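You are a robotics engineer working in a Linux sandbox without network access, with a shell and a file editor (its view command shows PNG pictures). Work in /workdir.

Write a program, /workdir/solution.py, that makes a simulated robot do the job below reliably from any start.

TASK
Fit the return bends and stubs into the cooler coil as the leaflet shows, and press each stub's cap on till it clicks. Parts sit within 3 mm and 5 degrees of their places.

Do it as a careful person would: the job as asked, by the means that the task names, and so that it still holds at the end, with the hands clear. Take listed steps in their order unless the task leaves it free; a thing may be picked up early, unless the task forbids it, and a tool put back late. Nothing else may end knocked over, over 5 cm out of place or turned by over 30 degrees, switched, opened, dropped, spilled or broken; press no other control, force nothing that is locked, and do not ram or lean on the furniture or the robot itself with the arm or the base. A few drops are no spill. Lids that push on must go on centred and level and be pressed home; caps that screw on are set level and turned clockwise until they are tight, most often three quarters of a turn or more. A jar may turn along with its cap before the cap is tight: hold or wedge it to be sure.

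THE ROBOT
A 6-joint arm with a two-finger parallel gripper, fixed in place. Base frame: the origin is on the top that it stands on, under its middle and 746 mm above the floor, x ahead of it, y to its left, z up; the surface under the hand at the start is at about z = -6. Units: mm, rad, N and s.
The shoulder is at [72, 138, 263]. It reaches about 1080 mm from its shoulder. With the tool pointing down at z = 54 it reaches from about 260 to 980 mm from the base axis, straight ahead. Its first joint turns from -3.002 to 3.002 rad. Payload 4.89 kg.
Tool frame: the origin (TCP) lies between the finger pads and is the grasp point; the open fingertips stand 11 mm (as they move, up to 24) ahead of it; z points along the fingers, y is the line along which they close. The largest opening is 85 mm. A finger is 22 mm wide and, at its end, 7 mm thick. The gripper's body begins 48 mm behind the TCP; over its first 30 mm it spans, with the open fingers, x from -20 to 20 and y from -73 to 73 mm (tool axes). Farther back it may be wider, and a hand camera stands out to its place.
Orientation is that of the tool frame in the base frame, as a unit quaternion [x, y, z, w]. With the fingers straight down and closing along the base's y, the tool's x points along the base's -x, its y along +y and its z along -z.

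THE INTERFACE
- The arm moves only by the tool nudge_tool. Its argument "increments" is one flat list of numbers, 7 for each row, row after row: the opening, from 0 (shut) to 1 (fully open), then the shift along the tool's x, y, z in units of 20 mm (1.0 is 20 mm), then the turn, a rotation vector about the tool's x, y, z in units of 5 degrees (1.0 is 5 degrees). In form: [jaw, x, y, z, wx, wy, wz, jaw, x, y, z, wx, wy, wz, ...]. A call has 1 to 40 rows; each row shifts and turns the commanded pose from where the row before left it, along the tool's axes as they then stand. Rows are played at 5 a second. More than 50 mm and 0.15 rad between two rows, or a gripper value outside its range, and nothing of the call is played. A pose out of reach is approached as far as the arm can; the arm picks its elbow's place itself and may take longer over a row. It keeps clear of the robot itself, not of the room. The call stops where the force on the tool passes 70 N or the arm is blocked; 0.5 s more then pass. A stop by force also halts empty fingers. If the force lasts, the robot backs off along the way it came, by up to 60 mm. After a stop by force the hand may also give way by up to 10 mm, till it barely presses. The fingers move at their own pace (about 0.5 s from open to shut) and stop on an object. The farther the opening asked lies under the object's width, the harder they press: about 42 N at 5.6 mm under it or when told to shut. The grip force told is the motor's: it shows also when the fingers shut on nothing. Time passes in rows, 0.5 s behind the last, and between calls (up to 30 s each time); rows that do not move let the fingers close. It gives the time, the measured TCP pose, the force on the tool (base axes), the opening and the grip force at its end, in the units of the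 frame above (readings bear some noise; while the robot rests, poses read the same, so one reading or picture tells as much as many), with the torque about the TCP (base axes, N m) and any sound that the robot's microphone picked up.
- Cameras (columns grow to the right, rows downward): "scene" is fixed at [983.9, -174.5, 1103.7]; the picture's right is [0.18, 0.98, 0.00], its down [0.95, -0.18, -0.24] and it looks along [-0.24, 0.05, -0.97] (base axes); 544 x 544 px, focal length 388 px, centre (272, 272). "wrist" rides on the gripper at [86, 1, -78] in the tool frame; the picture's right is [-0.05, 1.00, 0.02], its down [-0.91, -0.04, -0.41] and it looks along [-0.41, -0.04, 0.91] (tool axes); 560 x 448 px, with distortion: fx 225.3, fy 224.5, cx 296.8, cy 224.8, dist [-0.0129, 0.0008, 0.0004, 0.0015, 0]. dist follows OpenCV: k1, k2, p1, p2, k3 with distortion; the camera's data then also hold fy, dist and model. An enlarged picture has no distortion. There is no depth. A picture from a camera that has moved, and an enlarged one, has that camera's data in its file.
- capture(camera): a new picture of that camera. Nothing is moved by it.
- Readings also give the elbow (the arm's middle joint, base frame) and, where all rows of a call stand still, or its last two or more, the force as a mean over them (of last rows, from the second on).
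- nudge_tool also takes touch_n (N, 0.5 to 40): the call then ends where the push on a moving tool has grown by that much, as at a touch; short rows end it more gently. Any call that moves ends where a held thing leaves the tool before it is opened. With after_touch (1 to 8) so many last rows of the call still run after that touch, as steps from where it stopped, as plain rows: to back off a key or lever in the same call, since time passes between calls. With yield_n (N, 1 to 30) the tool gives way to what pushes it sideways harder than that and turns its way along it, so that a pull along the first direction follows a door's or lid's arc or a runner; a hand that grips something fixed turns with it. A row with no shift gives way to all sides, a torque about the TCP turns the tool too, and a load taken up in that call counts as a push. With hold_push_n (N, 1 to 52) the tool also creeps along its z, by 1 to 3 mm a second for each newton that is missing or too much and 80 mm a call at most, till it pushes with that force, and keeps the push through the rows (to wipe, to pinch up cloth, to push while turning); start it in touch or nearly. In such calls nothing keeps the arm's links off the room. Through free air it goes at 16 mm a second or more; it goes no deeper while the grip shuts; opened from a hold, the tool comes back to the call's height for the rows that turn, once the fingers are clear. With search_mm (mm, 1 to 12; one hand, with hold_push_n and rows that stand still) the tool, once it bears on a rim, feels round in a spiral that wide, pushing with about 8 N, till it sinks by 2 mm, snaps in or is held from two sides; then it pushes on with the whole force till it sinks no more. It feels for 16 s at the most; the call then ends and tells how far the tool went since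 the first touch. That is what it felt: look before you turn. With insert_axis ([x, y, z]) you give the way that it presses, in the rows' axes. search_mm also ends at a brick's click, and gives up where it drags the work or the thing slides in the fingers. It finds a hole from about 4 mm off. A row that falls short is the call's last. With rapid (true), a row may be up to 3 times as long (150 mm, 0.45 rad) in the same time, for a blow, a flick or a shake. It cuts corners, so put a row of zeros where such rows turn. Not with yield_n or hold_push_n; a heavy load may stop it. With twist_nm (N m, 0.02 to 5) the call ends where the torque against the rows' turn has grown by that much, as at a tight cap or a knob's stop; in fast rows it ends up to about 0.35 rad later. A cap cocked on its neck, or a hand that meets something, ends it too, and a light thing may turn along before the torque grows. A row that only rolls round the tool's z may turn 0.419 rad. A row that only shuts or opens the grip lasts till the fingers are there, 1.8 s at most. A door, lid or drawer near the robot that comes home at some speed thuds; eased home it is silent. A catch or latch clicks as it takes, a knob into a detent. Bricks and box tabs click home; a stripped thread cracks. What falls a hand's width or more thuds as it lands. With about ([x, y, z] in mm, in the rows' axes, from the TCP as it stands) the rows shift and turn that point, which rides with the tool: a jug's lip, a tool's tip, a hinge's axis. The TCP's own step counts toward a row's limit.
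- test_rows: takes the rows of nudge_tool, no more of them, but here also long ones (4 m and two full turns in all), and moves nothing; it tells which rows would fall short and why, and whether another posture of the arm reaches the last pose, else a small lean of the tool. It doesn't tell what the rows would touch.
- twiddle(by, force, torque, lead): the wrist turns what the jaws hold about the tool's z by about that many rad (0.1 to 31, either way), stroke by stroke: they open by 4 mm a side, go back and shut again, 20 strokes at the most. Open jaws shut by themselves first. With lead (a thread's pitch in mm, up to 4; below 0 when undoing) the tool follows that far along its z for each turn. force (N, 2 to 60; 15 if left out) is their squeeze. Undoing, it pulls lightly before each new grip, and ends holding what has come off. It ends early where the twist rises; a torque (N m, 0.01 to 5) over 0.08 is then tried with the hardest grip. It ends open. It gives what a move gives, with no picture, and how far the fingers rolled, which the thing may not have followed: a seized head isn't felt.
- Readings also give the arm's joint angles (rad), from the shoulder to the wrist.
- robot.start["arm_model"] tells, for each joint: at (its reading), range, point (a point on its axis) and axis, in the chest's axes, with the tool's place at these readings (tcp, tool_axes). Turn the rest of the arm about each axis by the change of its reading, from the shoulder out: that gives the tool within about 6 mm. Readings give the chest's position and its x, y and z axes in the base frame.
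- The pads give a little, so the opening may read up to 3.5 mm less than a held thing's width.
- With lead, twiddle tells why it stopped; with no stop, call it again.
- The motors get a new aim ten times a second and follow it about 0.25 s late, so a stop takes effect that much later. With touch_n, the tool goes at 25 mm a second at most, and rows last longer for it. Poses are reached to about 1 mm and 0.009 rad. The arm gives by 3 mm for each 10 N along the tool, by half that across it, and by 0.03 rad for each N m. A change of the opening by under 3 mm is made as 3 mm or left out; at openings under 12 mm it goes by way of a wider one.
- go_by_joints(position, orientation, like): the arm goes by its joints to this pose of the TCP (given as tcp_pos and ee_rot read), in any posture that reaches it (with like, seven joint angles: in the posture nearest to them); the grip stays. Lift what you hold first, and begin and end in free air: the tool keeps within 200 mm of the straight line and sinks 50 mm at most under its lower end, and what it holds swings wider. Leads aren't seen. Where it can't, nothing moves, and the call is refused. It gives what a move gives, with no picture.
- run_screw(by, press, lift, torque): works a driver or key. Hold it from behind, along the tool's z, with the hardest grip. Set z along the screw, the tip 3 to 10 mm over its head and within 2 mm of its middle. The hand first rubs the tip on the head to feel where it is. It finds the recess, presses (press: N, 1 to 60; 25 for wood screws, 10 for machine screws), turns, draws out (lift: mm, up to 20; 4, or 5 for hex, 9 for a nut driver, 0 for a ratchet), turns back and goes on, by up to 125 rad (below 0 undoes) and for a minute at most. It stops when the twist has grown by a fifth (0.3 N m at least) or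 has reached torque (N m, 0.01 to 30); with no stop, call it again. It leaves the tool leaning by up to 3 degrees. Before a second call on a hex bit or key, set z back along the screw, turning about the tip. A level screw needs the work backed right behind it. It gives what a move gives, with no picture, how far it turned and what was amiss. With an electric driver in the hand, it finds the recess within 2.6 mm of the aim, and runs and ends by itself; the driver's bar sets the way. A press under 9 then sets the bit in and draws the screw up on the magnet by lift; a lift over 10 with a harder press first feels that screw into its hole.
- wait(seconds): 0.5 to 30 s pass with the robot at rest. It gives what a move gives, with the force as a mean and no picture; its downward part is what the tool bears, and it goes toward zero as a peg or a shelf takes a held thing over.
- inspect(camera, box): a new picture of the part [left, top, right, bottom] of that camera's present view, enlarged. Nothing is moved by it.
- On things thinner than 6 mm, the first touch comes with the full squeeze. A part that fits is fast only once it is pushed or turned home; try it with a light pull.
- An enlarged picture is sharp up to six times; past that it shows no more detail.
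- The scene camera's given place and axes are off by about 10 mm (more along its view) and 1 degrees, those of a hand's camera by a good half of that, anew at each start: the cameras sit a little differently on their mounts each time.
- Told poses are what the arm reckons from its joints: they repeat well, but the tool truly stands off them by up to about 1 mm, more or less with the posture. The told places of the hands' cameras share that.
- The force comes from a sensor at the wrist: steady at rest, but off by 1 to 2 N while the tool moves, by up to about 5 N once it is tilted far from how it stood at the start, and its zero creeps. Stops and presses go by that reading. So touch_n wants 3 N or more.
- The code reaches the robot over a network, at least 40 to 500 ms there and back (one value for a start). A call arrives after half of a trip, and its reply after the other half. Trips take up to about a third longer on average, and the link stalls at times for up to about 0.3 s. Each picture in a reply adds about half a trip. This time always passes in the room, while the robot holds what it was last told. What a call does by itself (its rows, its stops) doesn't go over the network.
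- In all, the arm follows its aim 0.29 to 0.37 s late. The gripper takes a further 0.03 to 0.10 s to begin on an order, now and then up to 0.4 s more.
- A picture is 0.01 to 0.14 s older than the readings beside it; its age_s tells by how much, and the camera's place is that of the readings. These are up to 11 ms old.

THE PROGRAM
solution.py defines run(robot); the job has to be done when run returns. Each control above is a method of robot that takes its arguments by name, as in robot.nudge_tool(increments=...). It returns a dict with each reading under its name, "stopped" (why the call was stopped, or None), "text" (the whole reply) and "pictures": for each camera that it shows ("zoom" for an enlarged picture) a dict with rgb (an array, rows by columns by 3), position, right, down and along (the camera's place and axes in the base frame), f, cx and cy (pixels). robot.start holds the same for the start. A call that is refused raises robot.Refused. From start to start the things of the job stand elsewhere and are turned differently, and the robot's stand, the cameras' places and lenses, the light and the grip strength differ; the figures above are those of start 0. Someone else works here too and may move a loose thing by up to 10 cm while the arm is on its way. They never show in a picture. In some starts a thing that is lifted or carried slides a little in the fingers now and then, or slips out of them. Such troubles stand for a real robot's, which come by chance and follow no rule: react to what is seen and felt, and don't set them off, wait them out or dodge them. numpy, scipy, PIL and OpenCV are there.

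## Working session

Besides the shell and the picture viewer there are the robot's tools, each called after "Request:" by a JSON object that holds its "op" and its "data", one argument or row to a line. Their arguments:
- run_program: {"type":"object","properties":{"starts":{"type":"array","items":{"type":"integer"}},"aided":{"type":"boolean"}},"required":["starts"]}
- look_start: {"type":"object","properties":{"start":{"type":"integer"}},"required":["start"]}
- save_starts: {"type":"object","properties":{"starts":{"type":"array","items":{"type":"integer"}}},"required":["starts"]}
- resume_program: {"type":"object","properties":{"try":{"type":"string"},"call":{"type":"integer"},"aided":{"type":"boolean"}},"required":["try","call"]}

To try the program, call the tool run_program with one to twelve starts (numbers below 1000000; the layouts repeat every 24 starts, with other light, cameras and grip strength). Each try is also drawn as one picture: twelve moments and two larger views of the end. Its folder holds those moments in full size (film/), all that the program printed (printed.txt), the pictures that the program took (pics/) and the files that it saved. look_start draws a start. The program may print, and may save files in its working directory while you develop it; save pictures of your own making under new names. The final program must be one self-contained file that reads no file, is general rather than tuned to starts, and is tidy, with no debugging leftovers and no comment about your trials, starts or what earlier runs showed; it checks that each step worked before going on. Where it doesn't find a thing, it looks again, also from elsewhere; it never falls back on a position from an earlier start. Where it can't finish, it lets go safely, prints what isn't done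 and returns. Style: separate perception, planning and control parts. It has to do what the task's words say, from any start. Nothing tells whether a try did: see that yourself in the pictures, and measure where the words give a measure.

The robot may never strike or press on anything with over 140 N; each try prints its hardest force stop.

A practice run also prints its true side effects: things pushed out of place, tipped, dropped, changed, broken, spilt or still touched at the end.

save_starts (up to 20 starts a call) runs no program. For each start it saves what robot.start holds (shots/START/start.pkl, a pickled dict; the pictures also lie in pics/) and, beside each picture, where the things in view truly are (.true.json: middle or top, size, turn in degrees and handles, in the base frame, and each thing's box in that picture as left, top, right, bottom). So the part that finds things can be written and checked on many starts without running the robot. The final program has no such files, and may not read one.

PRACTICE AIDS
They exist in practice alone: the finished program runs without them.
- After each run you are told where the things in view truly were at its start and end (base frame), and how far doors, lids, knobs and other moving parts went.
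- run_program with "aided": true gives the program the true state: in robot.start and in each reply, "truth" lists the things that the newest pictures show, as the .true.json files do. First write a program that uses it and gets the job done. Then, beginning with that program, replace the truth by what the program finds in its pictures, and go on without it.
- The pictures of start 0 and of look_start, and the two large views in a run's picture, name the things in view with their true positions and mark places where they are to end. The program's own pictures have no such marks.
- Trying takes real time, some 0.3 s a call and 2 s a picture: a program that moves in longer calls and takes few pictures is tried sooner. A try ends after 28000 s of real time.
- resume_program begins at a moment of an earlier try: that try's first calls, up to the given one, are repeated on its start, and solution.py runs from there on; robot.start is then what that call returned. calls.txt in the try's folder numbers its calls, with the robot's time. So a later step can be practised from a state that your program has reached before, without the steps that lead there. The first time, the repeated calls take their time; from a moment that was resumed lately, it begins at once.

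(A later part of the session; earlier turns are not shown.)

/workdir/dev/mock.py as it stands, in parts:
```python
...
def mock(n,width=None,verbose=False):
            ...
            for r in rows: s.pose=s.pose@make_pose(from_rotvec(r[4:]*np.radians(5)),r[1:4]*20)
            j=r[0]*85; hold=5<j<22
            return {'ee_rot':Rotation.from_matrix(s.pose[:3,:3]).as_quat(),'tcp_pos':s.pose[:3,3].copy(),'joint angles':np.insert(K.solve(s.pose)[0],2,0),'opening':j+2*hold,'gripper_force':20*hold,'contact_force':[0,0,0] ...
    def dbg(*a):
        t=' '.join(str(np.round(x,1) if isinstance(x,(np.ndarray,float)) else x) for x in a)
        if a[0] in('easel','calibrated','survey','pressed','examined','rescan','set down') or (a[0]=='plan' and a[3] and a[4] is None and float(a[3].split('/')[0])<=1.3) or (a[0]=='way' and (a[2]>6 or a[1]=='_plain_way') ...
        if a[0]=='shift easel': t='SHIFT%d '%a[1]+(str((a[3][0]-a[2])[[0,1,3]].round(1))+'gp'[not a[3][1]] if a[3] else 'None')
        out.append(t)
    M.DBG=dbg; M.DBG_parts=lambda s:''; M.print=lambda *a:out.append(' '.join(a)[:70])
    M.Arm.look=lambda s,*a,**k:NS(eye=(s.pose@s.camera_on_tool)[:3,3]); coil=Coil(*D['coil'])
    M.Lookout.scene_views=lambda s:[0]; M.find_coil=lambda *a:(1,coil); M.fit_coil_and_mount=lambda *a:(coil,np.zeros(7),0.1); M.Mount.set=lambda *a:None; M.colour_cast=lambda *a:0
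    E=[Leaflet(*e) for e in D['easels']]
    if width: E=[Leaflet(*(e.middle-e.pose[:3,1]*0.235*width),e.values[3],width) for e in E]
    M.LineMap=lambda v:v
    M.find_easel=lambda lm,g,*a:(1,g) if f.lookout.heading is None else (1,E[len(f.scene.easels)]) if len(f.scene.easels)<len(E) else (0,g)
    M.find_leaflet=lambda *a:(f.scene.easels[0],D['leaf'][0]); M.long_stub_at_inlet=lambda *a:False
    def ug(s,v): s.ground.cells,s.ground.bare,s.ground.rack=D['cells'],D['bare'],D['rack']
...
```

```bash
cd /workdir; cat dev/src/60_ctl.py; sed -n 1,330p dev/src/70_job.py
```

```text
# ======================================================================================
# Control
# ======================================================================================


class Trouble(Exception):
    """A step did not work out."""


class Arm:
    """Moves the tool and takes pictures. Keeps the commanded pose, from which rows are counted."""

    STRIDE, LOADED_STRIDE, ROW_TURN, MAX_ROWS = 46.0, 25.0, 0.14, 40

    def __init__(self, robot):
        self.robot = robot
        self.kinematics = Kinematics(robot.start)
        self._read(robot.start)
        self.aim = self.pose
        self.jaw = min(self.opening, FULL_OPENING)
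        self.mounts = {"wrist": Mount(), "scene": Mount()}
        self.frames = {name: View(robot.start["pictures"][name], mount) for name, mount in self.mounts.items()}
        self.camera_on_tool = inverse(self.pose) @ self.frames["wrist"].told
        self.heard = []

    def _read(self, reply):
        self.pose = make_pose(Rotation.from_quat(reply["ee_rot"]).as_matrix(), reply["tcp_pos"])
        self.joints = np.array(reply["joint angles"], float)[Kinematics.JOINTS]
        self.opening, self.squeeze = float(reply["opening"]), float(reply["gripper_force"])
        self.force = np.array(reply.get("mean force", reply["contact_force"]), float)
        self.stopped = reply["stopped"] or next((line for line in reply["text"].splitlines() if "out of reach" in line), None)
        if "arm on something" in (self.stopped or ""):
            self.kinematics.padding = min(self.kinematics.padding + 8, 16)

    def play(self, poses, **options):
        """Moves the commanded pose through these poses, a row each; tells whether all were played."""
        for first in range(0, len(poses), self.MAX_ROWS):
            batch = np.array([self.aim, *poses[first:first + self.MAX_ROWS]])
            steps = inverse(batch[:-1]) @ batch[1:]
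            rows = np.column_stack([np.full(len(steps), self.jaw / FULL_OPENING), steps[:, :3, 3] / 20,
                                    to_rotvec(steps[:, :3, :3]) / np.radians(5)])
            reply = self.robot.nudge_tool(increments=rows.round(5).ravel().tolist(), **options)
            self._read(reply)
            self.heard += [line for line in reply["text"].splitlines() if line.startswith("heard")]
            if self.stopped:
                self.aim = self.pose
                return False
            self.aim = self.pose if "hold_push_n" in options else batch[-1]
        return True

    def follow(self, path, stride):
        """Plays a path of joints in rows of up to stride mm, shorter where it bends."""
        poses = self.kinematics.forward(path)
        poses = poses[np.append(norm(np.diff(path, axis=0)) > 1e-6, True)]
        kept, last = [], self.aim
        for i, pose in enumerate(poses[:-1]):
            step = inverse(last) @ poses[i + 1]
            heading = pose[:3, 3] - last[:3, 3]
            onward = poses[min(i + 2, len(poses) - 1), :3, 3] - pose[:3, 3]
            corner = min(norm(heading), norm(onward)) > 3 and angle_between(heading, onward) > 0.9
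            if corner or norm(step[:3, 3]) > stride or norm(to_rotvec(step[:3, :3])) > self.ROW_TURN:
                kept.append(pose)
                last = pose
        corners = [self.aim, *kept, poses[-1]]
        return self.play([pose for a, b in zip(corners, corners[1:]) for pose in self._between(a, b, stride)])

    def _between(self, start, goal, step):
        shift = goal[:3, 3] - start[:3, 3]
        rotvec = to_rotvec(start[:3, :3].T @ goal[:3, :3])
        count = int(max(norm(shift) / step, norm(rotvec) / self.ROW_TURN)) + 1
        shares = np.arange(1, count + 1)[:, None] / count
        return make_pose(start[:3, :3] @ from_rotvec(shares * rotvec), start[:3, 3] + shares * shift)

    def line(self, goal, step=25.0, rest=0, **options):
        """Moves the commanded pose straight to a goal, by step mm a row."""
        return self.play([*self._between(self.aim, goal, step), *[goal] * rest], **options)

    def shift(self, shift, step=10.0, **options):
        return self.line(shifted(self.aim, shift), step, **options)

    def back_off(self, distance):
        return self.line(backed(self.aim, distance), 10.0)

    def settle(self, goal, tolerance=0.3):
        """Trims the commanded pose till the measured one is at a goal close by."""
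        for _ in range(5):
            shift = goal[:3, 3] - self.pose[:3, 3]
            rotvec = to_rotvec(goal[:3, :3] @ self.pose[:3, :3].T)
            if norm(shift * [1, 1, 0.5]) + 30 * norm(rotvec) < tolerance:
                break
            if not self.line(make_pose(from_rotvec(0.8 * rotvec) @ self.aim[:3, :3], self.aim[:3, 3] + 0.8 * shift)):
                raise Trouble(f"the arm stopped ({self.stopped})")

    def holds(self):
        return self.squeeze > 3 and self.opening > 7

    def clicked(self):
        return any("snap" in sound or "click" in sound for sound in self.heard)

    def grip(self, opening):
        self.jaw = opening
        self.play([self.aim] * 2)

    def feel_down(self, force):
        """Pushes straight down, feeling round for a hole, till the tool sinks no more."""
        self.play([self.aim] * 5, hold_push_n=force, search_mm=5, insert_axis=(-UP @ self.aim[:3, :3]).round(4).tolist())

    def travel(self, room, goal, load=None, risk=None):
        """Goes to a pose in free air by a way that keeps clear of the room; with a load, by a low way of little risk."""
        joints, fits = self.kinematics.solve(goal)
        path = Trip(room, self.joints, joints, max(self.opening, self.jaw), load).way(risk) if fits else None
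        if path is None:
            raise Trouble("there is no clear way for the arm")
        if not self.follow(path, self.STRIDE if load is None else self.LOADED_STRIDE):
            raise Trouble(f"the arm stopped on its way ({self.stopped})")

    def look(self, target, radius, camera="wrist"):
        """An enlarged view of a ball about a target."""
        frame = copy.copy(self.frames[camera])
        if camera == "wrist":
            frame.told = self.pose @ self.camera_on_tool
        sight = tool_axes(unit(target - frame.eye), 0.0)
        pixels = frame.project(target + circle(radius, 16) @ sight.T)
        low = np.clip(pixels.min(0), 0, frame.size - 40)
        return self.enlarge(camera, [*low, *np.clip(pixels.max(0), low + 40, frame.size)])

    def enlarge(self, camera, box):
        reply = self.robot.inspect(camera=camera, box=[int(round(edge)) for edge in box])
        return View(reply["pictures"]["zoom"], self.mounts[camera], gripper_boxes(self.opening, self.pose))


class Lookout:
    """Takes the cameras where they are needed and keeps the scene up to date."""

    USUAL_RIM = 89.0
    EASEL_HEIGHT = 310.0
    EASEL_PLACES = (((0, 260, 0), (190, 110), 0.36), ((30, 875, np.pi), (230, 150), 0.66))
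    CALIBRATION = ((260, 0.0, 0.0, 1.6), (170, 0.35, 1.6, 0.8), (260, 0.6, 0.0, 0.0),
                   (170, 0.0, 0.0, -0.8), (260, 0.6, -1.6, -1.2), (200, 0.45, 3.1, -1.8))

    def __init__(self, arm):
        self.arm = arm
        self.scene = None
        self.heading = arm.joints[0]
        self.sightings = []

    def room(self):
        """Till the easels are known, the arm stays above their height and does not swing its shoulder."""
        if self.heading is None:
            return self.scene.room()
        return Room(self.arm.kinematics, self.EASEL_HEIGHT, ROBOT_STAND, heading=self.heading)

    def withdraw(self):
        """Draws the hand up and in, without a swing of the first joint."""
        arm, room = self.arm, self.room()
        postures = np.array([raised_joints(arm.joints[0], lean) for lean in (-0.15, 0.1, 0.35, -0.4)])
        arm.travel(room, arm.kinematics.forward(postures[np.minimum(room.arm_gap(postures), 20).argmax()]))

    def view(self, target, radius, distance, fault=None, spin=None):
        """A view of a ball from a side that has not been used for it; fault(eye) tells what speaks against an eye."""
        arm, room = self.arm, self.room()
        if self.heading is None:
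            ranges, sights = distance * 1.35 ** np.arange(4), cone(np.radians([0, 14, 27, 38, 50]), 12)
        else:
            ranges, sights = distance * 1.2 ** np.arange(7), cone(np.radians([0, 14, 26, 36, 44, 51, 57]), 20)
        eyes = (target - ranges[ranges < 1000, None, None] * sights).reshape(-1, 3)
        sights = unit(target - eyes)
        costs = 2.5 * np.log(norm(eyes - target) / distance) + [fault(eye) if fault else 0 for eye in eyes]
        used = [sight for place, sight in self.sightings if norm(place - target) < 15]
        for age, sight in enumerate(reversed(used[-4:] if spin is None else [])):
            costs += 4 * 0.5 ** age * ramp(angle_between(sights, sight), 0.85, 0)
        poses = plan_viewpoint(room, arm.camera_on_tool[:3, 3], arm.joints, arm.jaw, target, radius, eyes, costs, spin)
        for pose in itertools.islice(poses, 8):
            with contextlib.suppress(Trouble):
                arm.travel(room, pose)
                arm.play([arm.aim])
                view = arm.look(target, radius)
                self.sightings.append((target, unit(target - view.eye)))
                return view
        raise Trouble("the camera can't be brought to look at a place")

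    def scene_views(self):
        for x, y in ((122, 122), (0, 0), (244, 0), (0, 244), (244, 244)):
            yield self.arm.enlarge("scene", [x, y, x + 300, y + 300])

    def spot_coil(self):
        """Finds the coil roughly: with the scene camera, else with the hand camera from several places."""
        self.withdraw()
        places = (turn(2, a) @ [620, 0, self.USUAL_RIM] for a in (0, -0.6, 0.6, -1.2, 1.2))
        best = 0.4, None
        for view in itertools.chain(self.scene_views(), (self.view(place, 300, 560) for place in places)):
            best = max(best, find_coil(view, self.USUAL_RIM), key=lambda found: found[0])
            if best[0] > 0.65:
                break
        if best[1] is None:
            raise Trouble("the coil is not to be seen")
        self.scene = Scene(self.arm.kinematics, best[1])

    def spot_easels(self):
        """Finds the easels that stand behind the coil, from high up, with a first calibration of the camera."""
        scene = self.scene
        with contextlib.suppress(Trouble):
            self.calibrate(2.0)
        for (x, y, yaw), reach, swing in self.EASEL_PLACES:
            width = scene.easels[0].width if scene.easels else Leaflet.USUAL_WIDTH
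            guess = Leaflet(*scene.on_bench(x, y), scene.coil.values[3] + yaw, width)
            easel = self.locate_easel(guess, reach, swing, bool(scene.easels))
            if easel:
                scene.easels.append(easel)
            elif not scene.easels:
                raise Trouble("the leaflet is not to be seen")
        self.heading = None

    def locate_easel(self, guess, reach, swing, sized=True):
        line_maps = []
        for count in range(1, 6):
            line_maps.append(LineMap(self.view(at(guess.pose, (0, 100, 110)), 260 + reach[0] / 2, 560)))
            if count >= 3:
                support, easel = find_easel(line_maps, guess, reach, swing, sized)
                DBG("easel", support, easel.values[[0, 1, 3]])
                if support > 0.42:
                    return easel
        return None

    def calibrate(self, distance=1.0):
        """Measures the coil and the hand camera's mount together, from views with the hand turned all ways."""
        scene, mount = self.scene, self.arm.mounts["wrist"]
        for _ in range(3):
            views = [self.view(scene.coil.pose[:3, 3], 200, 420, self.hiding(scene.coil.sockets))]
            quality, coil = find_coil(views[0], scene.coil.values[2])
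            if quality < 0.4:
                continue
            middle = coil.pose[:3, 3]
            outward = np.arctan2(*(middle - self.arm.kinematics.shoulder)[1::-1])
            for length, lean, side, spin in self.CALIBRATION:
                sight = turn(2, outward + side) @ [np.sin(lean), 0, -np.cos(lean)]
                views.append(self.view(middle, 135, length * distance, lambda eye: 3 * angle_between(middle - eye, sight), spin))
            coil, error, misfit = fit_coil_and_mount(views, coil)
            if distance == 1 or misfit > 0.6: DBG("calibrated", coil.values, error, misfit)
            if misfit < 0.6 * distance:
                mount.set(error)
                mount.cast = colour_cast(views[0], coil)
                scene.coil, scene.kit = coil, Kit(coil.scale)
                return
        raise Trouble("the coil's sockets can't be measured")

    def hiding(self, points):
        """How much speaks against an eye for seeing some points: things in between, or too steep a look."""
        boxes = self.scene.clutter().boxes
        points = points[np.min([box.distance(points) for box in boxes], 0) > 0]

        def fault(eye):
            if not len(points):
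                return 0.0
            hidden = np.min([box.entry(eye, points) for box in boxes], 0) < 1
            return 6 * hidden.mean() + 1.5 * abs(angle_between(eye - points.mean(0), UP) - 0.45)

        return fault

    def read_leaflet(self):
        """Reads the plan till two views agree; gives its links and whether the long stub goes in at IN."""
        scene, readings = self.scene, {}
        for _ in range(6):
            easel = scene.easels[0]
            target, facing = easel.on_sheet(np.array([[0.1, 0.17, 0]]))[0], easel.sheet[:3, 2]
            view = self.view(target, 190, 380, lambda eye: 3 * angle_between(eye - target, facing))
            found = find_leaflet(view, easel.pose[:3, 3] * [1, 1, 0] + scene.coil.bench * UP, 330)
            if found:
                scene.easels[0], links = found
                readings.setdefault(links, []).append(view)
                if len(readings[links]) == 2:
                    return links, long_stub_at_inlet(readings[links], scene.easels[0])
        raise Trouble("the leaflet can't be read")

    def area_views(self, middle, count):
        span = np.linspace(-120, 120, 7)
        fault = self.hiding(middle + level_grid(span, span, 15).reshape(-1, 3) @ self.scene.coil.pose[:3, :3].T)
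        views = []
        for _ in range(count):
            try:
                views.append(self.view(middle + 25 * UP, 200, 390, fault))
            except Trouble as trouble:
                DBG("no view", middle, trouble)
                break
        return views

    def survey(self):
        """Looks over the whole bench for loose parts."""
        scene = self.scene
        middles = [scene.on_bench(x, y) for x, y in ((-390, -65), (-390, 185), (-130, 185), (-130, -65),
                                                     (130, -65), (130, 185), (390, 185), (390, -65))]
        views = [view for middle in middles for view in self.area_views(middle, 2)]
        scene.update_parts(views, scene.on_bench(0, 0), np.inf)
        DBG("survey", DBG_parts(scene))

    def rescan(self, place):
        """Looks again at the bench round a place."""
        middle = np.array([*place[:2], self.scene.coil.bench])
        views = self.area_views(middle, 3)
        if views:
            self.scene.update_parts(views, middle, 220)
        DBG("rescan", place.astype(int), DBG_parts(self.scene))

    def examine(self, part, fit):
        """Measures a part's pose from close by with fit(views, part, clutter); also gives wide views from the same places."""
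        clutter = self.scene.clutter(part)
        full = 2 * len(part.shape.line) + 32
        fitted = part

        def fault(eye):
            points, normals = outline(fitted, eye)
            beside = points + 1.5 * normals
            clear = ~clutter.confuses(eye, beside) & (np.min([box.entry(eye, beside) for box in clutter.boxes], 0) > 1)
            sight = unit(eye - fitted.middle)
            shows_no_end = part.shape.is_cap and abs(sight @ fitted.pose[:3, 2]) < 0.4
            return 4 * (1 - clear.sum() / full) + 1.5 * abs(angle_between(sight, UP) - 0.6) + shows_no_end

        close, wide = [], []
        for _ in range(3):
            close.append(self.view(part.middle, 62, 220, fault))
            wide.append(self.arm.look(part.middle, 170))
            if len(close) >= 2:
                fitted = fit(close, part, clutter)
                if (fitted.match > 0.8 and fitted.tilt < 0.3) or fitted.match < 0.35:
                    break
        if fitted.match < 0.8 or fitted.offset_from(part) > 3 or fitted.tilt > 0.3: DBG("examined", part.shape.name, fitted.middle, fitted.match, "tilt", np.degrees(fitted.tilt), "moved", fitted.offset_from(part))
        return fitted, wide


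class Fitter:
    """Does the job: clears the way, fits the parts step by step, checks them and tidies up."""

    LOOSE_MATCH, SEAT_MATCH = 0.62, 0.52
    SQUEEZE = 3.0
    SURVEY_COST = 7

    def __init__(self, robot):
        self.arm = Arm(robot)
        self.lookout = Lookout(self.arm)
        self.steps = []
        self.held = None
        self.sight_error = np.eye(4)
        self.homes = []
        self.postures = np.zeros((0, 6))
        self.setbacks = []

    @property
    def scene(self):
        return self.lookout.scene

    def prepare(self):
        lookout = self.lookout
        lookout.spot_coil()
        lookout.spot_easels()
        corners = np.array([self.scene.on_bench(x, y) for x in (-480, 0, 480) for y in (-120, 150)])
        headings = self.arm.kinematics.aim(corners, np.tile(-UP, (len(corners), 1)), 0.0)[0][:, 0]
        headings = [*headings[norm(corners - self.arm.kinematics.shoulder * [1, 1, 0]) > 280], self.arm.joints[0]]
        self.keep_room(np.array([raised_joints(h) for h in np.linspace(min(headings), max(headings), 24)]))
        lookout.calibrate()
        self.steps = plan_seats(self.scene.coil, self.scene.kit, *lookout.read_leaflet())
        lookout.survey()
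        grips = np.array([seat.top + 8 * UP for seats in self.steps for seat in seats])
        self.keep_room(self.arm.kinematics.aim(grips, np.tile(-UP, (len(grips), 1)), 0.0)[0])

    # ------------------------------------------------------------ easels

    def keep_room(self, postures):
        """Makes room for postures that are needed all through the job."""
        self.make_room(postures)
        self.postures = np.vstack([self.postures, postures])

    def make_room(self, postures):
        """Moves aside the easels that the arm would touch in these postures; tells whether any was moved."""
        scene, count = self.scene, len(self.homes)
        for index in np.repeat(range(len(scene.easels)), 2)[::-1]:
            easel = scene.easels[index]
            if Room(scene.kinematics, -np.inf, easel.boxes()).gap(postures, 30.0).min() > 15:
                continue
            views = [v for x in (-300, 300) for v in self.lookout.area_views(at(easel.pose, (x, 130, 0)), 2)]
            scene.update_ground(views + self.lookout.area_views(at(easel.pose, (0, 300, 0)), 2))
            shift = plan_easel_shift(scene, easel, np.vstack([self.postures, postures]))
            DBG("shift easel", index, easel.values, shift and (shift[0].values.round(2), shift[1].grips))
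            if shift:
                self.homes.append((index, easel))
                self.move_easel(index, *shift)
        return len(self.homes) > count

    def carry_easel(self, easel, goal, tool):
        arm = self.arm
        arm.jaw = EASEL_OPENING
        arm.travel(self.scene.room(), backed(tool, APPROACH + 15))
        try:
            if not arm.line(tool, 5.0, touch_n=5):
                raise Trouble("the hand met the easel too early")
            for opening in (30.0, 15.0, 0.0):
                arm.grip(opening)
            arm.shift(EASEL_LIFT * UP, 4.0)
            arm.play([change @ arm.aim for change in easel_way(easel, goal, int(goal.offset_from(easel) / 12) + 2)])
            arm.shift(-EASEL_LIFT * UP, 3.0, touch_n=15)
        finally:
            arm.grip(EASEL_OPENING)
            arm.back_off(APPROACH + 15)

    def push_easel(self, easel, goal, tool):
        arm, shift = self.arm, goal.middle - easel.middle
        arm.jaw = 0.0
        arm.travel(self.scene.room(), tool)
        arm.shift(shift + 0.7 * EASEL_RUN_UP * unit(shift), 4.0, touch_n=15)
        arm.shift(-EASEL_RUN_UP * unit(shift))

    def move_easel(self, index, goal, hold):
        scene = self.scene
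        (self.carry_easel if hold.grips else self.push_easel)(scene.easels[index], goal, hold.tool)
        scene.easels[index] = goal
        with contextlib.suppress(Trouble):
            scene.easels[index] = (self.lookout.locate_easel(goal, (50, 50), 0.2)
                                   or self.lookout.locate_easel(goal, (250, 200), 0.8) or goal)

    def put_easels_back(self):
        scene = self.scene
        while self.homes:
            index, home = self.homes.pop()
            for _ in range(3):
                easel = scene.easels[index]
                if norm(easel.middle - home.middle) < 20 and easel.offset_from(home) < 45:
                    break
                hold = plan_easel_grip(scene, easel, home) or plan_easel_push(scene, easel, home)
                if not hold:
                    raise Trouble("an easel can't be put back")
                self.move_easel(index, home, hold)

    # ------------------------------------------------------------ one part

    def confirm(self, part, fit):
        """The part's pose by fit(view, clutter) in one more picture from where the hand is, if that shows it."""
        view = self.arm.look(part.middle, 30 + part.shape.height / 2)
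        clutter = self.scene.clutter(part)
        count = outline_match([view], part, clutter)[1, 0]
        if count < 12:
            DBG("confirm: unseen")
            return part
        seen = fit(view, clutter)
        if seen.offset_from(part) > 2 or seen.match < 0.7: DBG("confirm", seen.match, count, (inverse(self.arm.pose) @ seen.pose - inverse(self.arm.pose) @ part.pose)[:3, 3])
        if seen.match < 0.5 * count / (count + 6):
            raise Trouble(f"the {part.shape.name} is not where it was")
        return seen

    def confirm_loose(self, part):
        """Also notes how far off the part looks from here, so that this is not taken for a slide later."""
        seen = self.confirm(part, lambda view, clutter: fit_part([view], part, clutter, (1.0, 0.3, 1.0), 0.01, self.arm.pose))
        self.sight_error = inverse(part.pose) @ seen.pose

    def pick(self, part, tool):
        """Takes a part; tells whether the grip is as planned, and not just a pinch from where the fingers met something."""
        arm, scene = self.arm, self.scene
        scene.failed_picks.append(tool)
        arm.jaw = 2 * part.shape.radius + JAW_PLAY
        arm.travel(scene.room(), backed(tool, APPROACH))
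        arm.settle(backed(tool, APPROACH), 0.8)
        self.confirm_loose(part)
        firm = arm.shift(APPROACH * tool[:3, 2], 5.0, touch_n=6) or norm(arm.pose[:3, 3] - tool[:3, 3]) < 2
```

```bash
cd /workdir; sed -n 330,640p dev/src/70_job.py; cat dev/lib.py | head -40; cat build.sh; cat dev/rec.py
```

```text
        firm = arm.shift(APPROACH * tool[:3, 2], 5.0, touch_n=6) or norm(arm.pose[:3, 3] - tool[:3, 3]) < 2
        if firm:
            arm.settle(tool, 0.6)
        self.confirm_loose(part)
        width = np.ptp(gripped_range(part, arm.pose))
        if not firm: DBG("pinch", width, arm.pose[:3, 3] - tool[:3, 3])
        if width < 1.3 * part.shape.radius:
            raise Trouble(f"the fingers met something beside the {part.shape.name}")
        arm.grip(width - self.SQUEEZE)
        if not arm.holds() or arm.opening > 2 * part.shape.radius + 3.5:
            raise Trouble(f"the fingers did not close on the {part.shape.name}")
        scene.parts.remove(part)
        self.held = Part(part.shape, inverse(arm.pose) @ part.pose)
        arm.shift(LIFT * UP, 6.0, rest=1)
        self.check_hold()
        scene.failed_picks.pop()
        return firm

    def check_hold(self):
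        """Makes sure that the part is still in the fingers, and sees whether it has turned or slid."""
        arm, shape = self.arm, self.held.shape
        if not arm.holds():
            raise Trouble(f"the {shape.name} slipped out of the fingers")
        shares = (0.25, 0.5, 0.75, 1) if shape.span and abs(self.held.pose[1, 1]) < np.cos(0.04) else ()
        guesses = [Part(shape, arm.pose @ squared_up(shape, self.held.pose, share) @ self.sight_error) for share in (0, *shares)]
        seen = self.confirm(guesses[0], lambda view, clutter: fit_held_part(view, guesses, clutter, arm.pose))
        self.held = Part(shape, inverse(arm.pose) @ seen.pose @ inverse(self.sight_error))

    def carry_over(self, goal, height):
        """Brings the held part to a height over a goal; gives the tool pose that puts it at the goal."""
        arm, scene = self.arm, self.scene
        arm.travel(scene.room(), shifted(goal @ inverse(self.held.pose), height * UP), self.held.balls(),
                   functools.partial(fall_risk, scene))
        arm.play([arm.aim])
        self.check_hold()
        return goal @ inverse(self.held.pose)

    def release(self):
        arm, opening = self.arm, 2 * self.held.shape.radius + JAW_PLAY
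        arm.grip(opening)
        self.held = None
        arm.back_off(APPROACH)

    def let_down(self, depth, step):
        """Lowers the held part till it touches, and lets it go there."""
        arm = self.arm
        arm.shift(-depth * UP, step, touch_n=3)
        self.scene.parts.append(Part(self.held.shape, arm.pose @ self.held.pose))
        self.scene.note_foot(self.scene.parts[-1])
        DBG("set down", self.scene.parts[-1].middle)
        self.release()

    def set_down(self):
        """Stands the held part on a bare place of the bench, else lays it there."""
        arm, scene, shape = self.arm, self.scene, self.held.shape
        for roll in (0, np.pi / 2, np.pi):
            goal = plan_placing(scene.room(), self.held, *plan_rest_poses(scene, Part(shape, arm.pose @ self.held.pose), roll))
            if goal is not None:
                break
        else:
            raise Trouble(f"there is no place to set the {shape.name} down")
        above = shifted(self.carry_over(goal, LIFT), 6 * UP)
        arm.line(above, 8.0)
        arm.settle(above, 0.8)
        self.let_down(10, 0.8)

    def insert(self, goal):
        """Lowers the held part into its seat, feeling round for the mouth where it bears on the rim."""
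        arm = self.arm
        depth = Coil.SEAT_DEPTH * self.scene.coil.scale
        self.carry_over(goal, LIFT + 6)
        arm.heard.clear()
        for force in (10, 14, 22):
            place = goal @ inverse(self.held.pose)
            above = shifted(place, (depth + 7) * UP)
            arm.line(above, 6.0)
            arm.settle(above, 0.5)
            arm.shift(-(depth + 13) * UP, 1.5, touch_n=4)
            if arm.holds() and arm.pose[2, 3] - place[2, 3] > 3:
                DBG("feel", arm.pose[2, 3] - place[2, 3])
                arm.grip(0.0)
                arm.feel_down(force)
                DBG(" felt", arm.pose[:3, 3] - place[:3, 3])
            if not arm.holds() or arm.pose[2, 3] - place[2, 3] < 0.45 * depth:
                return self.release()
            arm.shift((depth + 6) * UP, 6.0, rest=1)
            self.check_hold()
        raise Trouble(f"the {self.held.shape.name} does not go in")

    def touch(self, tool):
        """Lowers the shut fingertips till they touch about at a pose; gives the upward force felt just before."""
        arm = self.arm
        arm.jaw = 0.0
        arm.travel(self.scene.room(), shifted(tool, 20 * UP))
        arm.settle(shifted(tool, 20 * UP), 0.6)
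        resting = arm.force[2]
        arm.shift(-30 * UP, 2.0, touch_n=5)
        return resting

    def press(self, part, force):
        """Presses on a part's top with the shut fingertips, till it clicks or the force is reached."""
        arm = self.arm
        tool = plan_touch(self.scene.room(part, *self.scene.under(part)), part.top, 0.25)
        if tool is None:
            raise Trouble(f"the {part.shape.name} can't be pressed")
        resting = self.touch(tool)
        for _ in range(14):
            if arm.clicked() or arm.force[2] - resting > force:
                break
            arm.shift(-2 * UP, 1.0)
        DBG("pressed", arm.pose[:3, 3] - tool[:3, 3], arm.force, arm.heard)
        arm.line(shifted(tool, 30 * UP), 6.0)
        return arm.clicked()

    def drag(self, part):
        """Slides a part into the open with the fingertips on its top."""
        arm = self.arm
        plan = None if self.scene.on_coil(part) else plan_drag(self.scene, part)
        if plan is None:
            raise Trouble(f"the {part.shape.name} is out of reach")
        tool, shift = plan
        self.touch(tool)
        arm.shift(shift, 6.0, hold_push_n=5)
        DBG("drag", shift, arm.force, arm.pose[:3, 3] - tool[:3, 3])
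        arm.shift(30 * UP, 5.0)
        self.scene.note_foot(Part(part.shape, shifted(part.pose, shift / 2)))
        self.lookout.rescan(part.middle + 0.7 * shift)

    def click_cap(self, seat):
        """Presses a cap that sits on its stub till it clicks. If it won't, the stub is upside down and has to come out."""
        scene, cap = self.scene, self.scene.seated[seat]
        scene.count_as_loose(cap)
        if self.arm.clicked() or self.press(cap, 48) or self.press(cap, 58):
            scene.parts.remove(cap)
            scene.seated[seat] = cap
            return
        print(f"The {seat.shape.name} does not click: turning its stub over.")
        stubs = scene.under(cap)
        try:
            self.move_part(cap, [])
        finally:
            for stub in stubs:
                scene.count_as_loose(stub)
                scene.note_foot(stub.flipped())

    def check_seat(self, seat):
        """Looks at a part that was put in its seat, presses it home where needed, and notes how it sits."""
        scene = self.scene
        for _ in range(2):
            scene.seated[seat] = seat
            part = scene.seated[seat] = self.lookout.examine(seat, functools.partial(fit_part, tilt=0.03))[0]
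            if part.match < self.SEAT_MATCH or part.offset_from(seat) > 10:
                break
            if part.offset_from(seat) < (4.5 if seat.shape.is_cap else 2.5):
                return
            self.press(part, 45)
        scene.count_as_loose(part)
        raise Trouble(f"the {seat.shape.name} does not sit right")

    def free_part(self, part):
        """Clears the way to a part that can't be taken: moves an easel or other parts aside, else drags it out."""
        scene = self.scene
        plan = plan_transfer(scene.room(part, *scene.easels), part, part.pose[None])
        if plan and self.make_room(scene.kinematics.solve(np.array([plan.pick, backed(plan.pick, APPROACH)]))[0]):
            return
        others = plan_clearing(scene, part)
        DBG("clearing", [(other.shape.name, other.middle.astype(int)) for other in others])
        while others:
            other = next((other for other in others if plan_lifting(scene, other)), None)
            if other is None:
                break
            others.remove(other)
            self.move_part(other, [])
            if not others:
                return self.move_part(part, []) if scene.coil_gap(part) < 70 else None
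        self.drag(part)

    def move_part(self, known, seats):
        """Takes a loose part to one of some seats, or a stage of the way there."""
        scene, lookout = self.scene, self.lookout
        scene.count_as_loose(known)
        part, wide = lookout.examine(known, fit_cap if known.shape.is_cap and not scene.under(known) else fit_part)
        scene.parts.remove(known)
        if part.match < (self.SEAT_MATCH if scene.under(part) else self.LOOSE_MATCH):
            raise Trouble(f"the {part.shape.name} is not where it was")
        part = scene.oriented(part)
        scene.parts.append(part)
        scene.update_ground(wide)
        missed = scene.missed_parts(wide)
        if missed:
            return lookout.rescan(missed[0].middle)
        if len(scene.failures(part)) > 3:
            scene.failed_picks.clear()
            return self.drag(part)
        free = [seat for seat in seats if not any(seat.overlaps(other, 15) for other in scene.parts if other is not part)]
        goals = np.reshape([equal_poses(part.shape, seat.pose) for seat in free or seats], (-1, 4, 4))
        plan, direct = plan_move(scene, part, goals)
        if plan is None:
            return self.free_part(part) if seats else self.drag(part)
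        firm = self.pick(part, plan.pick)
        goal = plan_placing(scene.room(), self.held, goals) if direct and firm else None
        if goal is None:
            return self.set_down()
        self.insert(goal)
        seat = min(seats, key=Part(part.shape, goal).offset_from)
        self.check_seat(seat)
        if seat.shape.is_cap:
            self.click_cap(seat)

    # ------------------------------------------------------------ the whole job

    def next_part(self, seats):
        """The loose part to take next: one on or by the coil, else a sure one that has given no trouble, the farthest first."""
        def rank(part):
            troubles = sum(norm(place - part.middle) < 25 for place in self.setbacks)
            urgency = 2 * self.scene.on_coil(part) + 0.8 * ramp(self.scene.coil_gap(part), 80, 30) + norm(part.middle[:2]) / 2000
            return troubles + 4 * max(0.7 - part.match, 0) - urgency

        return min((p for p in self.scene.parts if any(p.shape is seat.shape for seat in seats)), key=rank, default=None)

    def free_hand(self):
        """Sets down what the fingers hold, else lowers it where it is; opens them and backs away."""
        arm = self.arm
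        if self.held and arm.holds():
            with contextlib.suppress(Trouble):
                return self.set_down()
        if self.held and arm.holds():
            return self.let_down(arm.pose[2, 3] - self.scene.coil.bench, 2.0)
        if self.held:
            self.scene.note_foot(Part(self.held.shape, arm.pose @ self.held.pose))
        self.held = None
        arm.grip(min(max(arm.jaw, arm.opening + JAW_PLAY if arm.jaw == 0 else 0), FULL_OPENING))
        if arm.pose[2, 3] < 200:
            arm.back_off(APPROACH)

    def open_seats(self, step):
        """The empty seats of a step; a cap's only once its stub is in."""
        seated = self.scene.seated
        return [seat for seat in self.steps[step] if seat not in seated
                and (not seat.shape.is_cap or any(map(seat.overlaps, seated)))]

    def attempt(self, part, seats):
        """Tries once to move a part; after trouble, frees the hand and looks at how things lie now."""
        try:
            self.move_part(part, [seat for seat in seats if seat.shape is part.shape])
        except Trouble as trouble:
            print(f"Looking again: {trouble}.")
            place = self.arm.pose[:3, 3] if self.held else part.middle
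            self.setbacks.append(part.middle)
            self.free_hand()
            self.lookout.rescan(place)

    def recheck(self):
        """Looks over the fitted parts once more; those that have left their seats count as loose again."""
        scene = self.scene
        top = scene.coil.pose[:3, 3] + 25 * UP
        views = [self.lookout.view(top, 170, 330, self.lookout.hiding(scene.coil.sockets)) for _ in range(3)]
        for seat, part in list(scene.seated.items()):
            if scene.shown_share(views, part) < 0.5:
                DBG("recheck", seat.shape.name, scene.shown_share(views, part))
                with contextlib.suppress(Trouble):
                    self.check_seat(seat)

    def fit_parts(self):
        """Works on the first step that has empty seats, for as long as it has attempts left."""
        self.prepare()
        for step, seats in enumerate(self.steps):
            for part in [part for part in self.scene.parts if any(part.shape is seat.shape for seat in seats)]:
                if would_be_boxed_in(self.scene, part, sum(self.steps[:step], [])):
                    DBG("boxed in", part.shape.name)
                    self.attempt(part, [])
        attempts, checked = [4 * len(seats) + 22 for seats in self.steps], False
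        while True:
            step = next((step for step, left in enumerate(attempts) if left > 0 and self.open_seats(step)), None)
            if step is None:
                if checked:
                    return
                self.recheck()
            elif part := self.next_part(self.open_seats(step)):
                attempts[step] -= 1
                self.attempt(part, self.open_seats(step))
            else:
                attempts[step] -= self.SURVEY_COST
                self.lookout.survey()
            checked = step is None

    def run(self):
        for stage in (self.fit_parts, self.free_hand, self.put_easels_back, self.lookout.withdraw):
            try:
                stage()
            except Trouble as trouble:
                print(f"Given up: {trouble}.")
        left = [seat.shape.name for seats in self.steps for seat in seats if seat not in self.scene.seated]
        if left or not self.steps:
            print("Not fitted:", ", ".join(left) or "all parts")
        else:
            print("All parts are fitted.")


def run(robot):
    Fitter(robot).run()
import glob, pickle, sys, os
_src = ''.join(open(f).read() for f in sorted(glob.glob('/workdir/dev/src/*.py')))
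if open('/workdir/dev/_all.py').read()!=_src: open('/workdir/dev/_all.py','w').write(_src)
sys.path.insert(0,'/workdir/dev')
from _all import *
np.set_printoptions(precision=2, suppress=True, linewidth=170)
def load(name): return pickle.load(open(f'/workdir/runs/{name}/log.pkl','rb'))
def save(name, rgb): cv2.imwrite(f'/workdir/v/{name}.png', np.clip(rgb,0,255).astype(np.uint8)[...,::-1] if rgb.ndim==3 else np.clip(rgb,0,255).astype(np.uint8))
def mont(name, ims, cols, w):
    out=[]
    for im in ims:
        im=np.clip(np.asarray(im),0,255).astype(np.uint8)
        if im.ndim==2: im=np.dstack([im]*3)
        out.append(cv2.resize(im,(w,int(im.shape[0]*w/im.shape[1])),interpolation=cv2.INTER_AREA if w<im.shape[1] else cv2.INTER_CUBIC))
    H=max(i.shape[0] for i in out)
    out=[np.vstack([i,np.zeros((H-i.shape[0],w,3),np.uint8)]) for i in out]
    while len(out)%cols: out.append(np.zeros((H,w,3),np.uint8))
    save(name,np.vstack([np.hstack(out[i:i+cols]) for i in range(0,len(out),cols)]))
def views_of(log, mounts=None):
    mounts = mounts or {'wrist':Mount(),'scene':Mount()}
    out={}; 
    for i,(n,kw,o) in enumerate(log):
        if 'ee_rot' in o: pose=make_pose(Rotation.from_quat(o['ee_rot']).as_matrix(),o['tcp_pos']); op=o['opening']
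        if n=='inspect':
            v=View(o['pictures']['zoom'],mounts[kw['camera']],gripper_boxes(op,pose)); v.tool=pose; v.cam=kw['camera']; v.truth=o.get('truth'); v.opening=op; out[i]=v
    return out
def overlay(v, parts, cl, half=60, size=300, reach=3, mask=True):
    p=parts[0]; c=v.project(p.middle); h=half/v.pixel_size(p.middle); k=size/(2*h)
    A=np.array([[k,0,size/2-k*c[0]],[0,k,size/2-k*c[1]]])
    im=cv2.warpAffine(np.clip(v.rgb,0,255).astype(np.uint8),A,(size,size),flags=cv2.INTER_CUBIC)
    t=cv2.warpAffine(v.tint(p.shape.colour),A,(size,size)); m=np.dstack([np.clip(t*400,0,255),(t>View.TINTED)*120,np.clip(t*400,0,255)])
    for p in parts:
        P,N,O=find_edges(v,p,cl,reach)
        for a,n,o in zip(P,N,O):
            q=A@[*v.project(a),1]; cv2.circle(im,(int(q[0]*8),int(q[1]*8)),8,(0,255,0) if np.isfinite(o) else (255,0,255),-1,cv2.LINE_AA,3)
            if np.isfinite(o):
                r=A@[*v.project(a+o*n),1]; cv2.line(im,(int(q[0]*8),int(q[1]*8)),(int(r[0]*8),int(r[1]*8)),(255,255,0),1,cv2.LINE_AA,3)
    return [im,m] if mask else [im]
def truth_near(o, pos, r=60):
    return [(t['name'],[int(x) for x in t['centre']],t.get('yaw'),t.get('tilt')) for t in (o.get('truth') or []) if norm(np.array(t['centre'])-pos)<r]
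#!/bin/sh
cd /workdir && cat dev/src/*.py dev/rec.py > solution.py && python3 -c "import solution"


import pickle as _pickle, time as _time, traceback as _tb, sys as _sys
class _Rec:
    def __init__(s, robot):
        s._r = robot; s.start = robot.start; s.Refused = robot.Refused; s.log = [('start', {}, robot.start)]
    def __getattr__(s, name):
        f = getattr(s._r, name)
        def call(**kw):
            o = f(**kw); s.log.append((name, kw, o))
            hs = [l for l in o['text'].splitlines() if l.startswith('heard')]
            if hs or (o['stopped'] and 'as much as was asked' not in o['stopped'] and 'it sank' not in o['stopped']) or 'out of reach' in o['text']:
                print('   #%d' % (len(s.log) - 1), hs, (o['stopped'] or 'OUT OF REACH' * ('out of reach' in o['text'])).split(';')[0], o.get('tcp_pos'))
            return o
        return call
_run = run
_REC = [None]
def DBG(*a):
    print('#%d' % (len(_REC[0].log) - 1), *[np.round(x, 2).tolist() if isinstance(x, (np.ndarray, float, np.floating)) else x for x in a])
def run(robot):
    r = _REC[0] = _Rec(robot); t = _time.process_time(); out = _sys.stdout
    with open('dbg.txt', 'w') as f:
        import builtins; p = builtins.print; globals()['print'] = lambda *a: p(*a, file=f)
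        try: _run(r)
        except Exception: print(_tb.format_exc()); p('CRASH')
        finally:
            _pickle.dump(r.log, open('log.pkl', 'wb')); print('cpu', round(_time.process_time() - t), 'calls', len(r.log))
def DBG_parts(scene):
    n = [sum(p.shape is s for p in (*scene.parts, *scene.seated)) for s in scene.kit.shapes]
    return str(n) + ' '.join('%s%s m%.2f t%d' % (p.shape.name, p.middle.astype(int), p.match, np.degrees(p.tilt)) for p in scene.parts if p.match < 0.7 or p.tilt > 0.3)
```

```bash
cd /workdir; sed -n '/^class Leaflet/,/^class Shape/p' dev/src/00_head.py; sed -n '/^class Ground/,$p' dev/src/30_parts.py
```

```text
class Leaflet:
    """A leaflet on its easel. Its frame lies mid-way along its foot; lengths are shares of its width."""

    LEAN, LENGTH, DEPTH = np.radians(30), 0.73, 0.47
    USUAL_WIDTH = 420.0
    PLAN_PITCH = 0.0583
    PLAN = np.array([0.2996, 0.1663, 0]) + Coil.GRID * PLAN_PITCH
    LONG_STUB_TOPS = np.array([[-0.177, 0.209, 0], [0.034, 0.182, 0]])

    def __init__(self, x, y, z, yaw, width):
        self.values = np.array([x, y, z, yaw, width])
        self.width = width
        self.pose = make_pose(turn(2, yaw), [x, y, z])
        self.sheet = self.pose @ make_pose(turn(0, np.pi / 2 - self.LEAN), [0, 0, 0])
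        self.middle = at(self.pose, (0, self.DEPTH * width / 2, 0))
        self.plan = self.on_sheet(self.PLAN)

    def on_sheet(self, points):
        return to_base(self.sheet, points * self.width)

    def top_edge(self, shares=(-0.5, 0.5)):
        return self.on_sheet(np.array([(share, self.LENGTH, 0) for share in shares]))

    def offset_from(self, other):
        return norm(self.top_edge() - other.top_edge()).max()

    def moved(self, change):
        pose = change @ self.pose
        return Leaflet(*pose[:3, 3], np.arctan2(pose[1, 0], pose[0, 0]), self.width)

    def board(self):
        w = self.width
        return Box(self.sheet, (-w / 2, 0, -6), (w / 2, self.LENGTH * w, 0))

    def boxes(self):
        """The board, its foot plate, and the room that its struts take."""
        w = self.width
        slope = self.pose @ make_pose(turn(0, 0.43), [0, self.DEPTH * w, 0])
        return [self.board(), Box(self.pose, (-w / 2, 0, 0), (w / 2, self.DEPTH * w, 6)),
                Box(slope, (-0.34 * w, -0.16 * w, 0), (0.34 * w, 0, 0.37 * w)),
                Box(slope, (-0.34 * w, -4, 0), (0.34 * w, 0, 0.48 * w))]


class Shape:
class Ground:
    """A map of the bench: which cells are bare, and which lie under a blue rack."""

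    RACK_HEIGHT = 18.0

    def __init__(self, coil):
        self.cells = to_base(coil.pose, level_grid(np.arange(-700, 701, 9), np.arange(-280, 1100, 9), 0).reshape(-1, 3))
        self.bare = np.zeros(len(self.cells), bool)
        self.rack = self.bare.copy()

    def update(self, views, clutter, level):
        self.cells[:, 2] = level
        seen, bare, blue = np.zeros((3, len(self.cells)), bool)
        for view in views:
            shown = clutter.shows(view, self.cells) & (view.pixel_size(self.cells) < 2.5)
            shown &= angle_between(view.eye - self.cells, UP) < 1.0
            seams = disc(np.clip(4.5 / view.pixel_size(view.on_level(view.size / 2, level)), 3, 8))
            light = cv2.medianBlur(cv2.morphologyEx(view.log_channel(1), cv2.MORPH_CLOSE, seams), 5)
            contrast = view.sample(cv2.morphologyEx(light, cv2.MORPH_GRADIENT, disc(3)), self.cells)
            cool, warm = (view.sample(view.tint(colour), self.cells) for colour in ("blue", "copper"))
            lit = view.sample(light, self.cells) > np.median(light) - 0.65
            seen |= shown
            bare |= shown & lit & (contrast < 0.25) & (-0.12 < cool) & (cool < 0.18) & (warm < 0.1)
            blue |= shown & (cool > 0.2)
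        self.bare[seen] = bare[seen]
        self.rack = (self.rack | blue) & ~bare


class Scene:
    """What the robot knows of the things on the bench. The first easel holds the coil's leaflet."""

    def __init__(self, kinematics, coil):
        self.kinematics, self.coil = kinematics, coil
        self.kit = Kit(coil.scale)
        self.ground = Ground(coil)
        self.easels, self.parts = [], []
        self.seated = {}
        self.failed_picks = []
        self.foot_sides = {}

    def on_bench(self, x, y):
        return at(self.coil.pose, (x, y, self.coil.bench - self.coil.pose[2, 3]))

    def _solids(self, without):
        boxes = ROBOT_STAND + self.coil.boxes() + [b for e in self.easels if e not in without for b in e.boxes()]
        return boxes, [self.coil.balls()] + [p.balls() for p in (*self.parts, *self.seated.values()) if p not in without]

    def clutter(self, *without):
        boxes, balls = self._solids(without)
        return Clutter(boxes, [*balls, self.coil.rim_balls()], [easel.board() for easel in self.easels])

    def room(self, *without, rack_height=Ground.RACK_HEIGHT):
        """The racks count as solid up to some height."""
        boxes, balls = self._solids(without)
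        ribs = self.ground.cells[self.ground.rack]
        for part in self.parts:
            ribs = ribs[cKDTree(part.balls()[:, :2]).query(ribs[:, :2])[0] > (30 if part.shape.colour == "blue" else 12)]
        return Room(self.kinematics, self.coil.bench, boxes, [*balls, make_balls(ribs + (rack_height - 8) * UP, 8.0)])

    def count_as_loose(self, part):
        self.seated = {seat: other for seat, other in self.seated.items() if other is not part}
        self.parts = [other for other in self.parts if other.shape is not part.shape or other.offset_from(part) > 6] + [part]

    def note_foot(self, part):
        """A stub's ends look alike, but a cap clicks only on its top: notes to which side of a part its foot lies."""
        self.foot_sides[part.shape] = at(part.pose, -150 * UP)

    def oriented(self, part):
        side = self.foot_sides.get(part.shape, part.middle - UP)
        return part.flipped() if part.shape.is_stub and (side - part.middle) @ part.pose[:3, 2] > 0 else part

    def under(self, part):
        """The fitted stub that a cap sits on, in a list."""
        return [other for other in self.seated.values() if part.shape.is_cap and other.shape.is_stub and other.overlaps(part)]

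    def coil_gap(self, part):
        return self.coil.boxes()[0].distance(part.balls()[:, :3]).min()

    def on_coil(self, part):
        return part.middle[2] > self.coil.plate

    def failures(self, part):
        """The grasps that have failed where a part lies."""
        return [pick for pick in self.failed_picks if norm(part.balls()[:, :3] - pick[:3, 3]).min() < 32]

    def update_ground(self, views):
        self.ground.update(views, self.clutter(), self.coil.bench)

    def shown_share(self, views, part):
        """How much of a part's outline the views confirm; all of it if they don't tell."""
        hits, seen = outline_match(views, part, self.clutter(part)).sum(1)
        return hits / seen if seen > 30 else 1.0

    def missed_parts(self, views):
        """The loose parts that these views ought to show, but don't."""
        return [part for part in self.parts if self.shown_share(views, part) < 0.3]

    def update_parts(self, views, middle, radius):
        """Brings the loose parts round a point up to date, on the bench and on top of the coil."""
        area = Box(self.coil.pose, (-620, -260, -200), (620, 470, 200))
        top = Box(self.coil.pose, (-140, -115, -200), (140, 115, 200))
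        clutter = self.clutter(*self.parts)
        found = []
        for region, level in ((area, self.coil.bench), (top, self.coil.plate)):
            found += find_parts(views, self.kit.shapes, clutter.with_balls(p.balls() for p in found), level,
                                lambda p: (region.distance(p) < 0) & (norm((p - middle)[:, :2]) < radius))
        kept = [Part(p.shape, p.pose, min(p.match, self.shown_share(views, p) + 0.15)) for p in self.parts]
        self.parts = []
        for part in sorted(found + kept, key=weight, reverse=True):
            if part.match > 0.45 and not any(map(part.overlaps, self.parts)):
                self.parts.append(part)
        self.update_ground(views)
```

```bash
cd /workdir/dev; sed -i 's/        out.append(t)$/        out.append(t)\n        if verbose: sys.stdout.write("  %.0f %s\\n"%(time.time()-t0,t)); sys.stdout.flush()/; s/mock(\*\[int(x) for x in a.split(.:.)\])/mock(*[int(x) for x in a.split(":")],verbose=bool(os.environ.get("V")))/' mock.py; sed -i "s/M.print=lambda \*a:out.append(' '.join(a)\[:70\])/M.print=lambda *a:dbg(' '.join(a)[:70])/" mock.py; (V=1 OMP_NUM_THREADS=1 timeout 200 python mock.py 3 2>&1 | head -30)
```

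```text
  51 boxed in red cap
  52 plan red cap [ 526 -310    1] None 0.5/7
  58 plan long bend [ 798 -401   19] 2.0/15 1.9/15
  69 plan short bend [ 741 -792   20] None None
  77 way _round_way 6
  92 way _round_way 6
  107 SHIFT0 None
  115 way _round_way 6
  130 way _round_way 6
  144 way _round_way 6
  159 way _round_way 6
  175 way _round_way 6
  192 SHIFT0 None
  193 clearing []
  193 Looking again: the short bend is out of reach.
  196 plan short bend [ 721 -673   25] 2.3/23 1.8/30
```

```bash
cd /workdir/dev; cat t12.py; ls ../shots/3 ../shots/3/pics ../runs | head -60; cat dump.py
```

```text
import sys,time; sys.path.insert(0,'/workdir/dev')
from lib import *
def draw(sc,postures=None,extra=(),name='map'):
    im=np.full((800,900,3),255,np.uint8); k=0.55
    px=lambda p:(int(450-k*p[1]),int(600-k*p[0]))
    for c,b,r in zip(sc.ground.cells,sc.ground.bare,sc.ground.rack): cv2.circle(im,px(c),2,(200,255,200) if b else (150,150,255) if r else (200,200,200),-1)
    def box(b,col):
        cv2.polylines(im,[cv2.convexHull(np.array([px(c) for c in b.corners()]))],True,col,1)
    for b in ROBOT_STAND+sc.coil.boxes(): box(b,(0,0,0))
    for e in sc.easels:
        for b in e.boxes()[:2]: box(b,(255,0,0))
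    for e in extra:
        for b in e.boxes()[:2]: box(b,(255,0,255))
    for p in sc.parts:
        for b in p.balls(): cv2.circle(im,px(b),4,(200,100,0),-1)
    if postures is not None:
        a,b,r=sc.kinematics.links(postures)[0]
        for e in b: cv2.circle(im,px(e),int(r*k),(0,0,255),1)
    save(name,im)
if __name__=='__main__':
    sc,i,post=pickle.load(open('dev/scene8.pkl','rb')); print(post[[0,-1]],[e.values for e in sc.easels])
    draw(sc,post)
../runs:
018_start10
018_start11
018_start12
018_start14
018_start8
018_start9
019_start8
020_start12
020_start13
020_start15
020_start16
020_start17
020_start8
021_start13
021_start15
021_start18
021_start19
021_start20
021_start21
021_start22
021_start23
021_start3
021_start8

../shots/3:
pics
start.pkl

../shots/3/pics:
000_scene.json
000_scene.png
000_scene.true.json
000_wrist.json
000_wrist.png
000_wrist.true.json
import sys,pickle,types,numpy as np,os
sys.path.insert(0,'/workdir/dev')
from lib import Replay,Done,load
run=sys.argv[1]; src=open(f'/workdir/runs/{run}/solution.py').read(); src=src[:src.index('import pickle as _pickle')]
M=types.ModuleType('m'); exec(src,M.__dict__); M.DBG=lambda *a:None; M.DBG_parts=lambda s:''
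log=load(run); r=Replay(log); f=M.Fitter(r); got={}
rl=M.Lookout.read_leaflet
def h(s): got['leaf']=rl(s); return got['leaf']
M.Lookout.read_leaflet=h
f.prepare(); sc=f.scene; E=[e.values for e in sc.easels]
for i,e in f.homes[::-1]: E[i]=e.values
pickle.dump(dict(start=log[0][2],coil=sc.coil.values,easels=E,parts=[(p.shape.name,p.pose,p.match) for p in sc.parts],cells=sc.ground.cells,bare=sc.ground.bare,rack=sc.ground.rack,leaf=got['leaf']),open(f'/workdir/dev/scenes/{run.split("start")[1]}.pkl','wb'))
print(run,len(sc.parts),len(E),end='; ')
```

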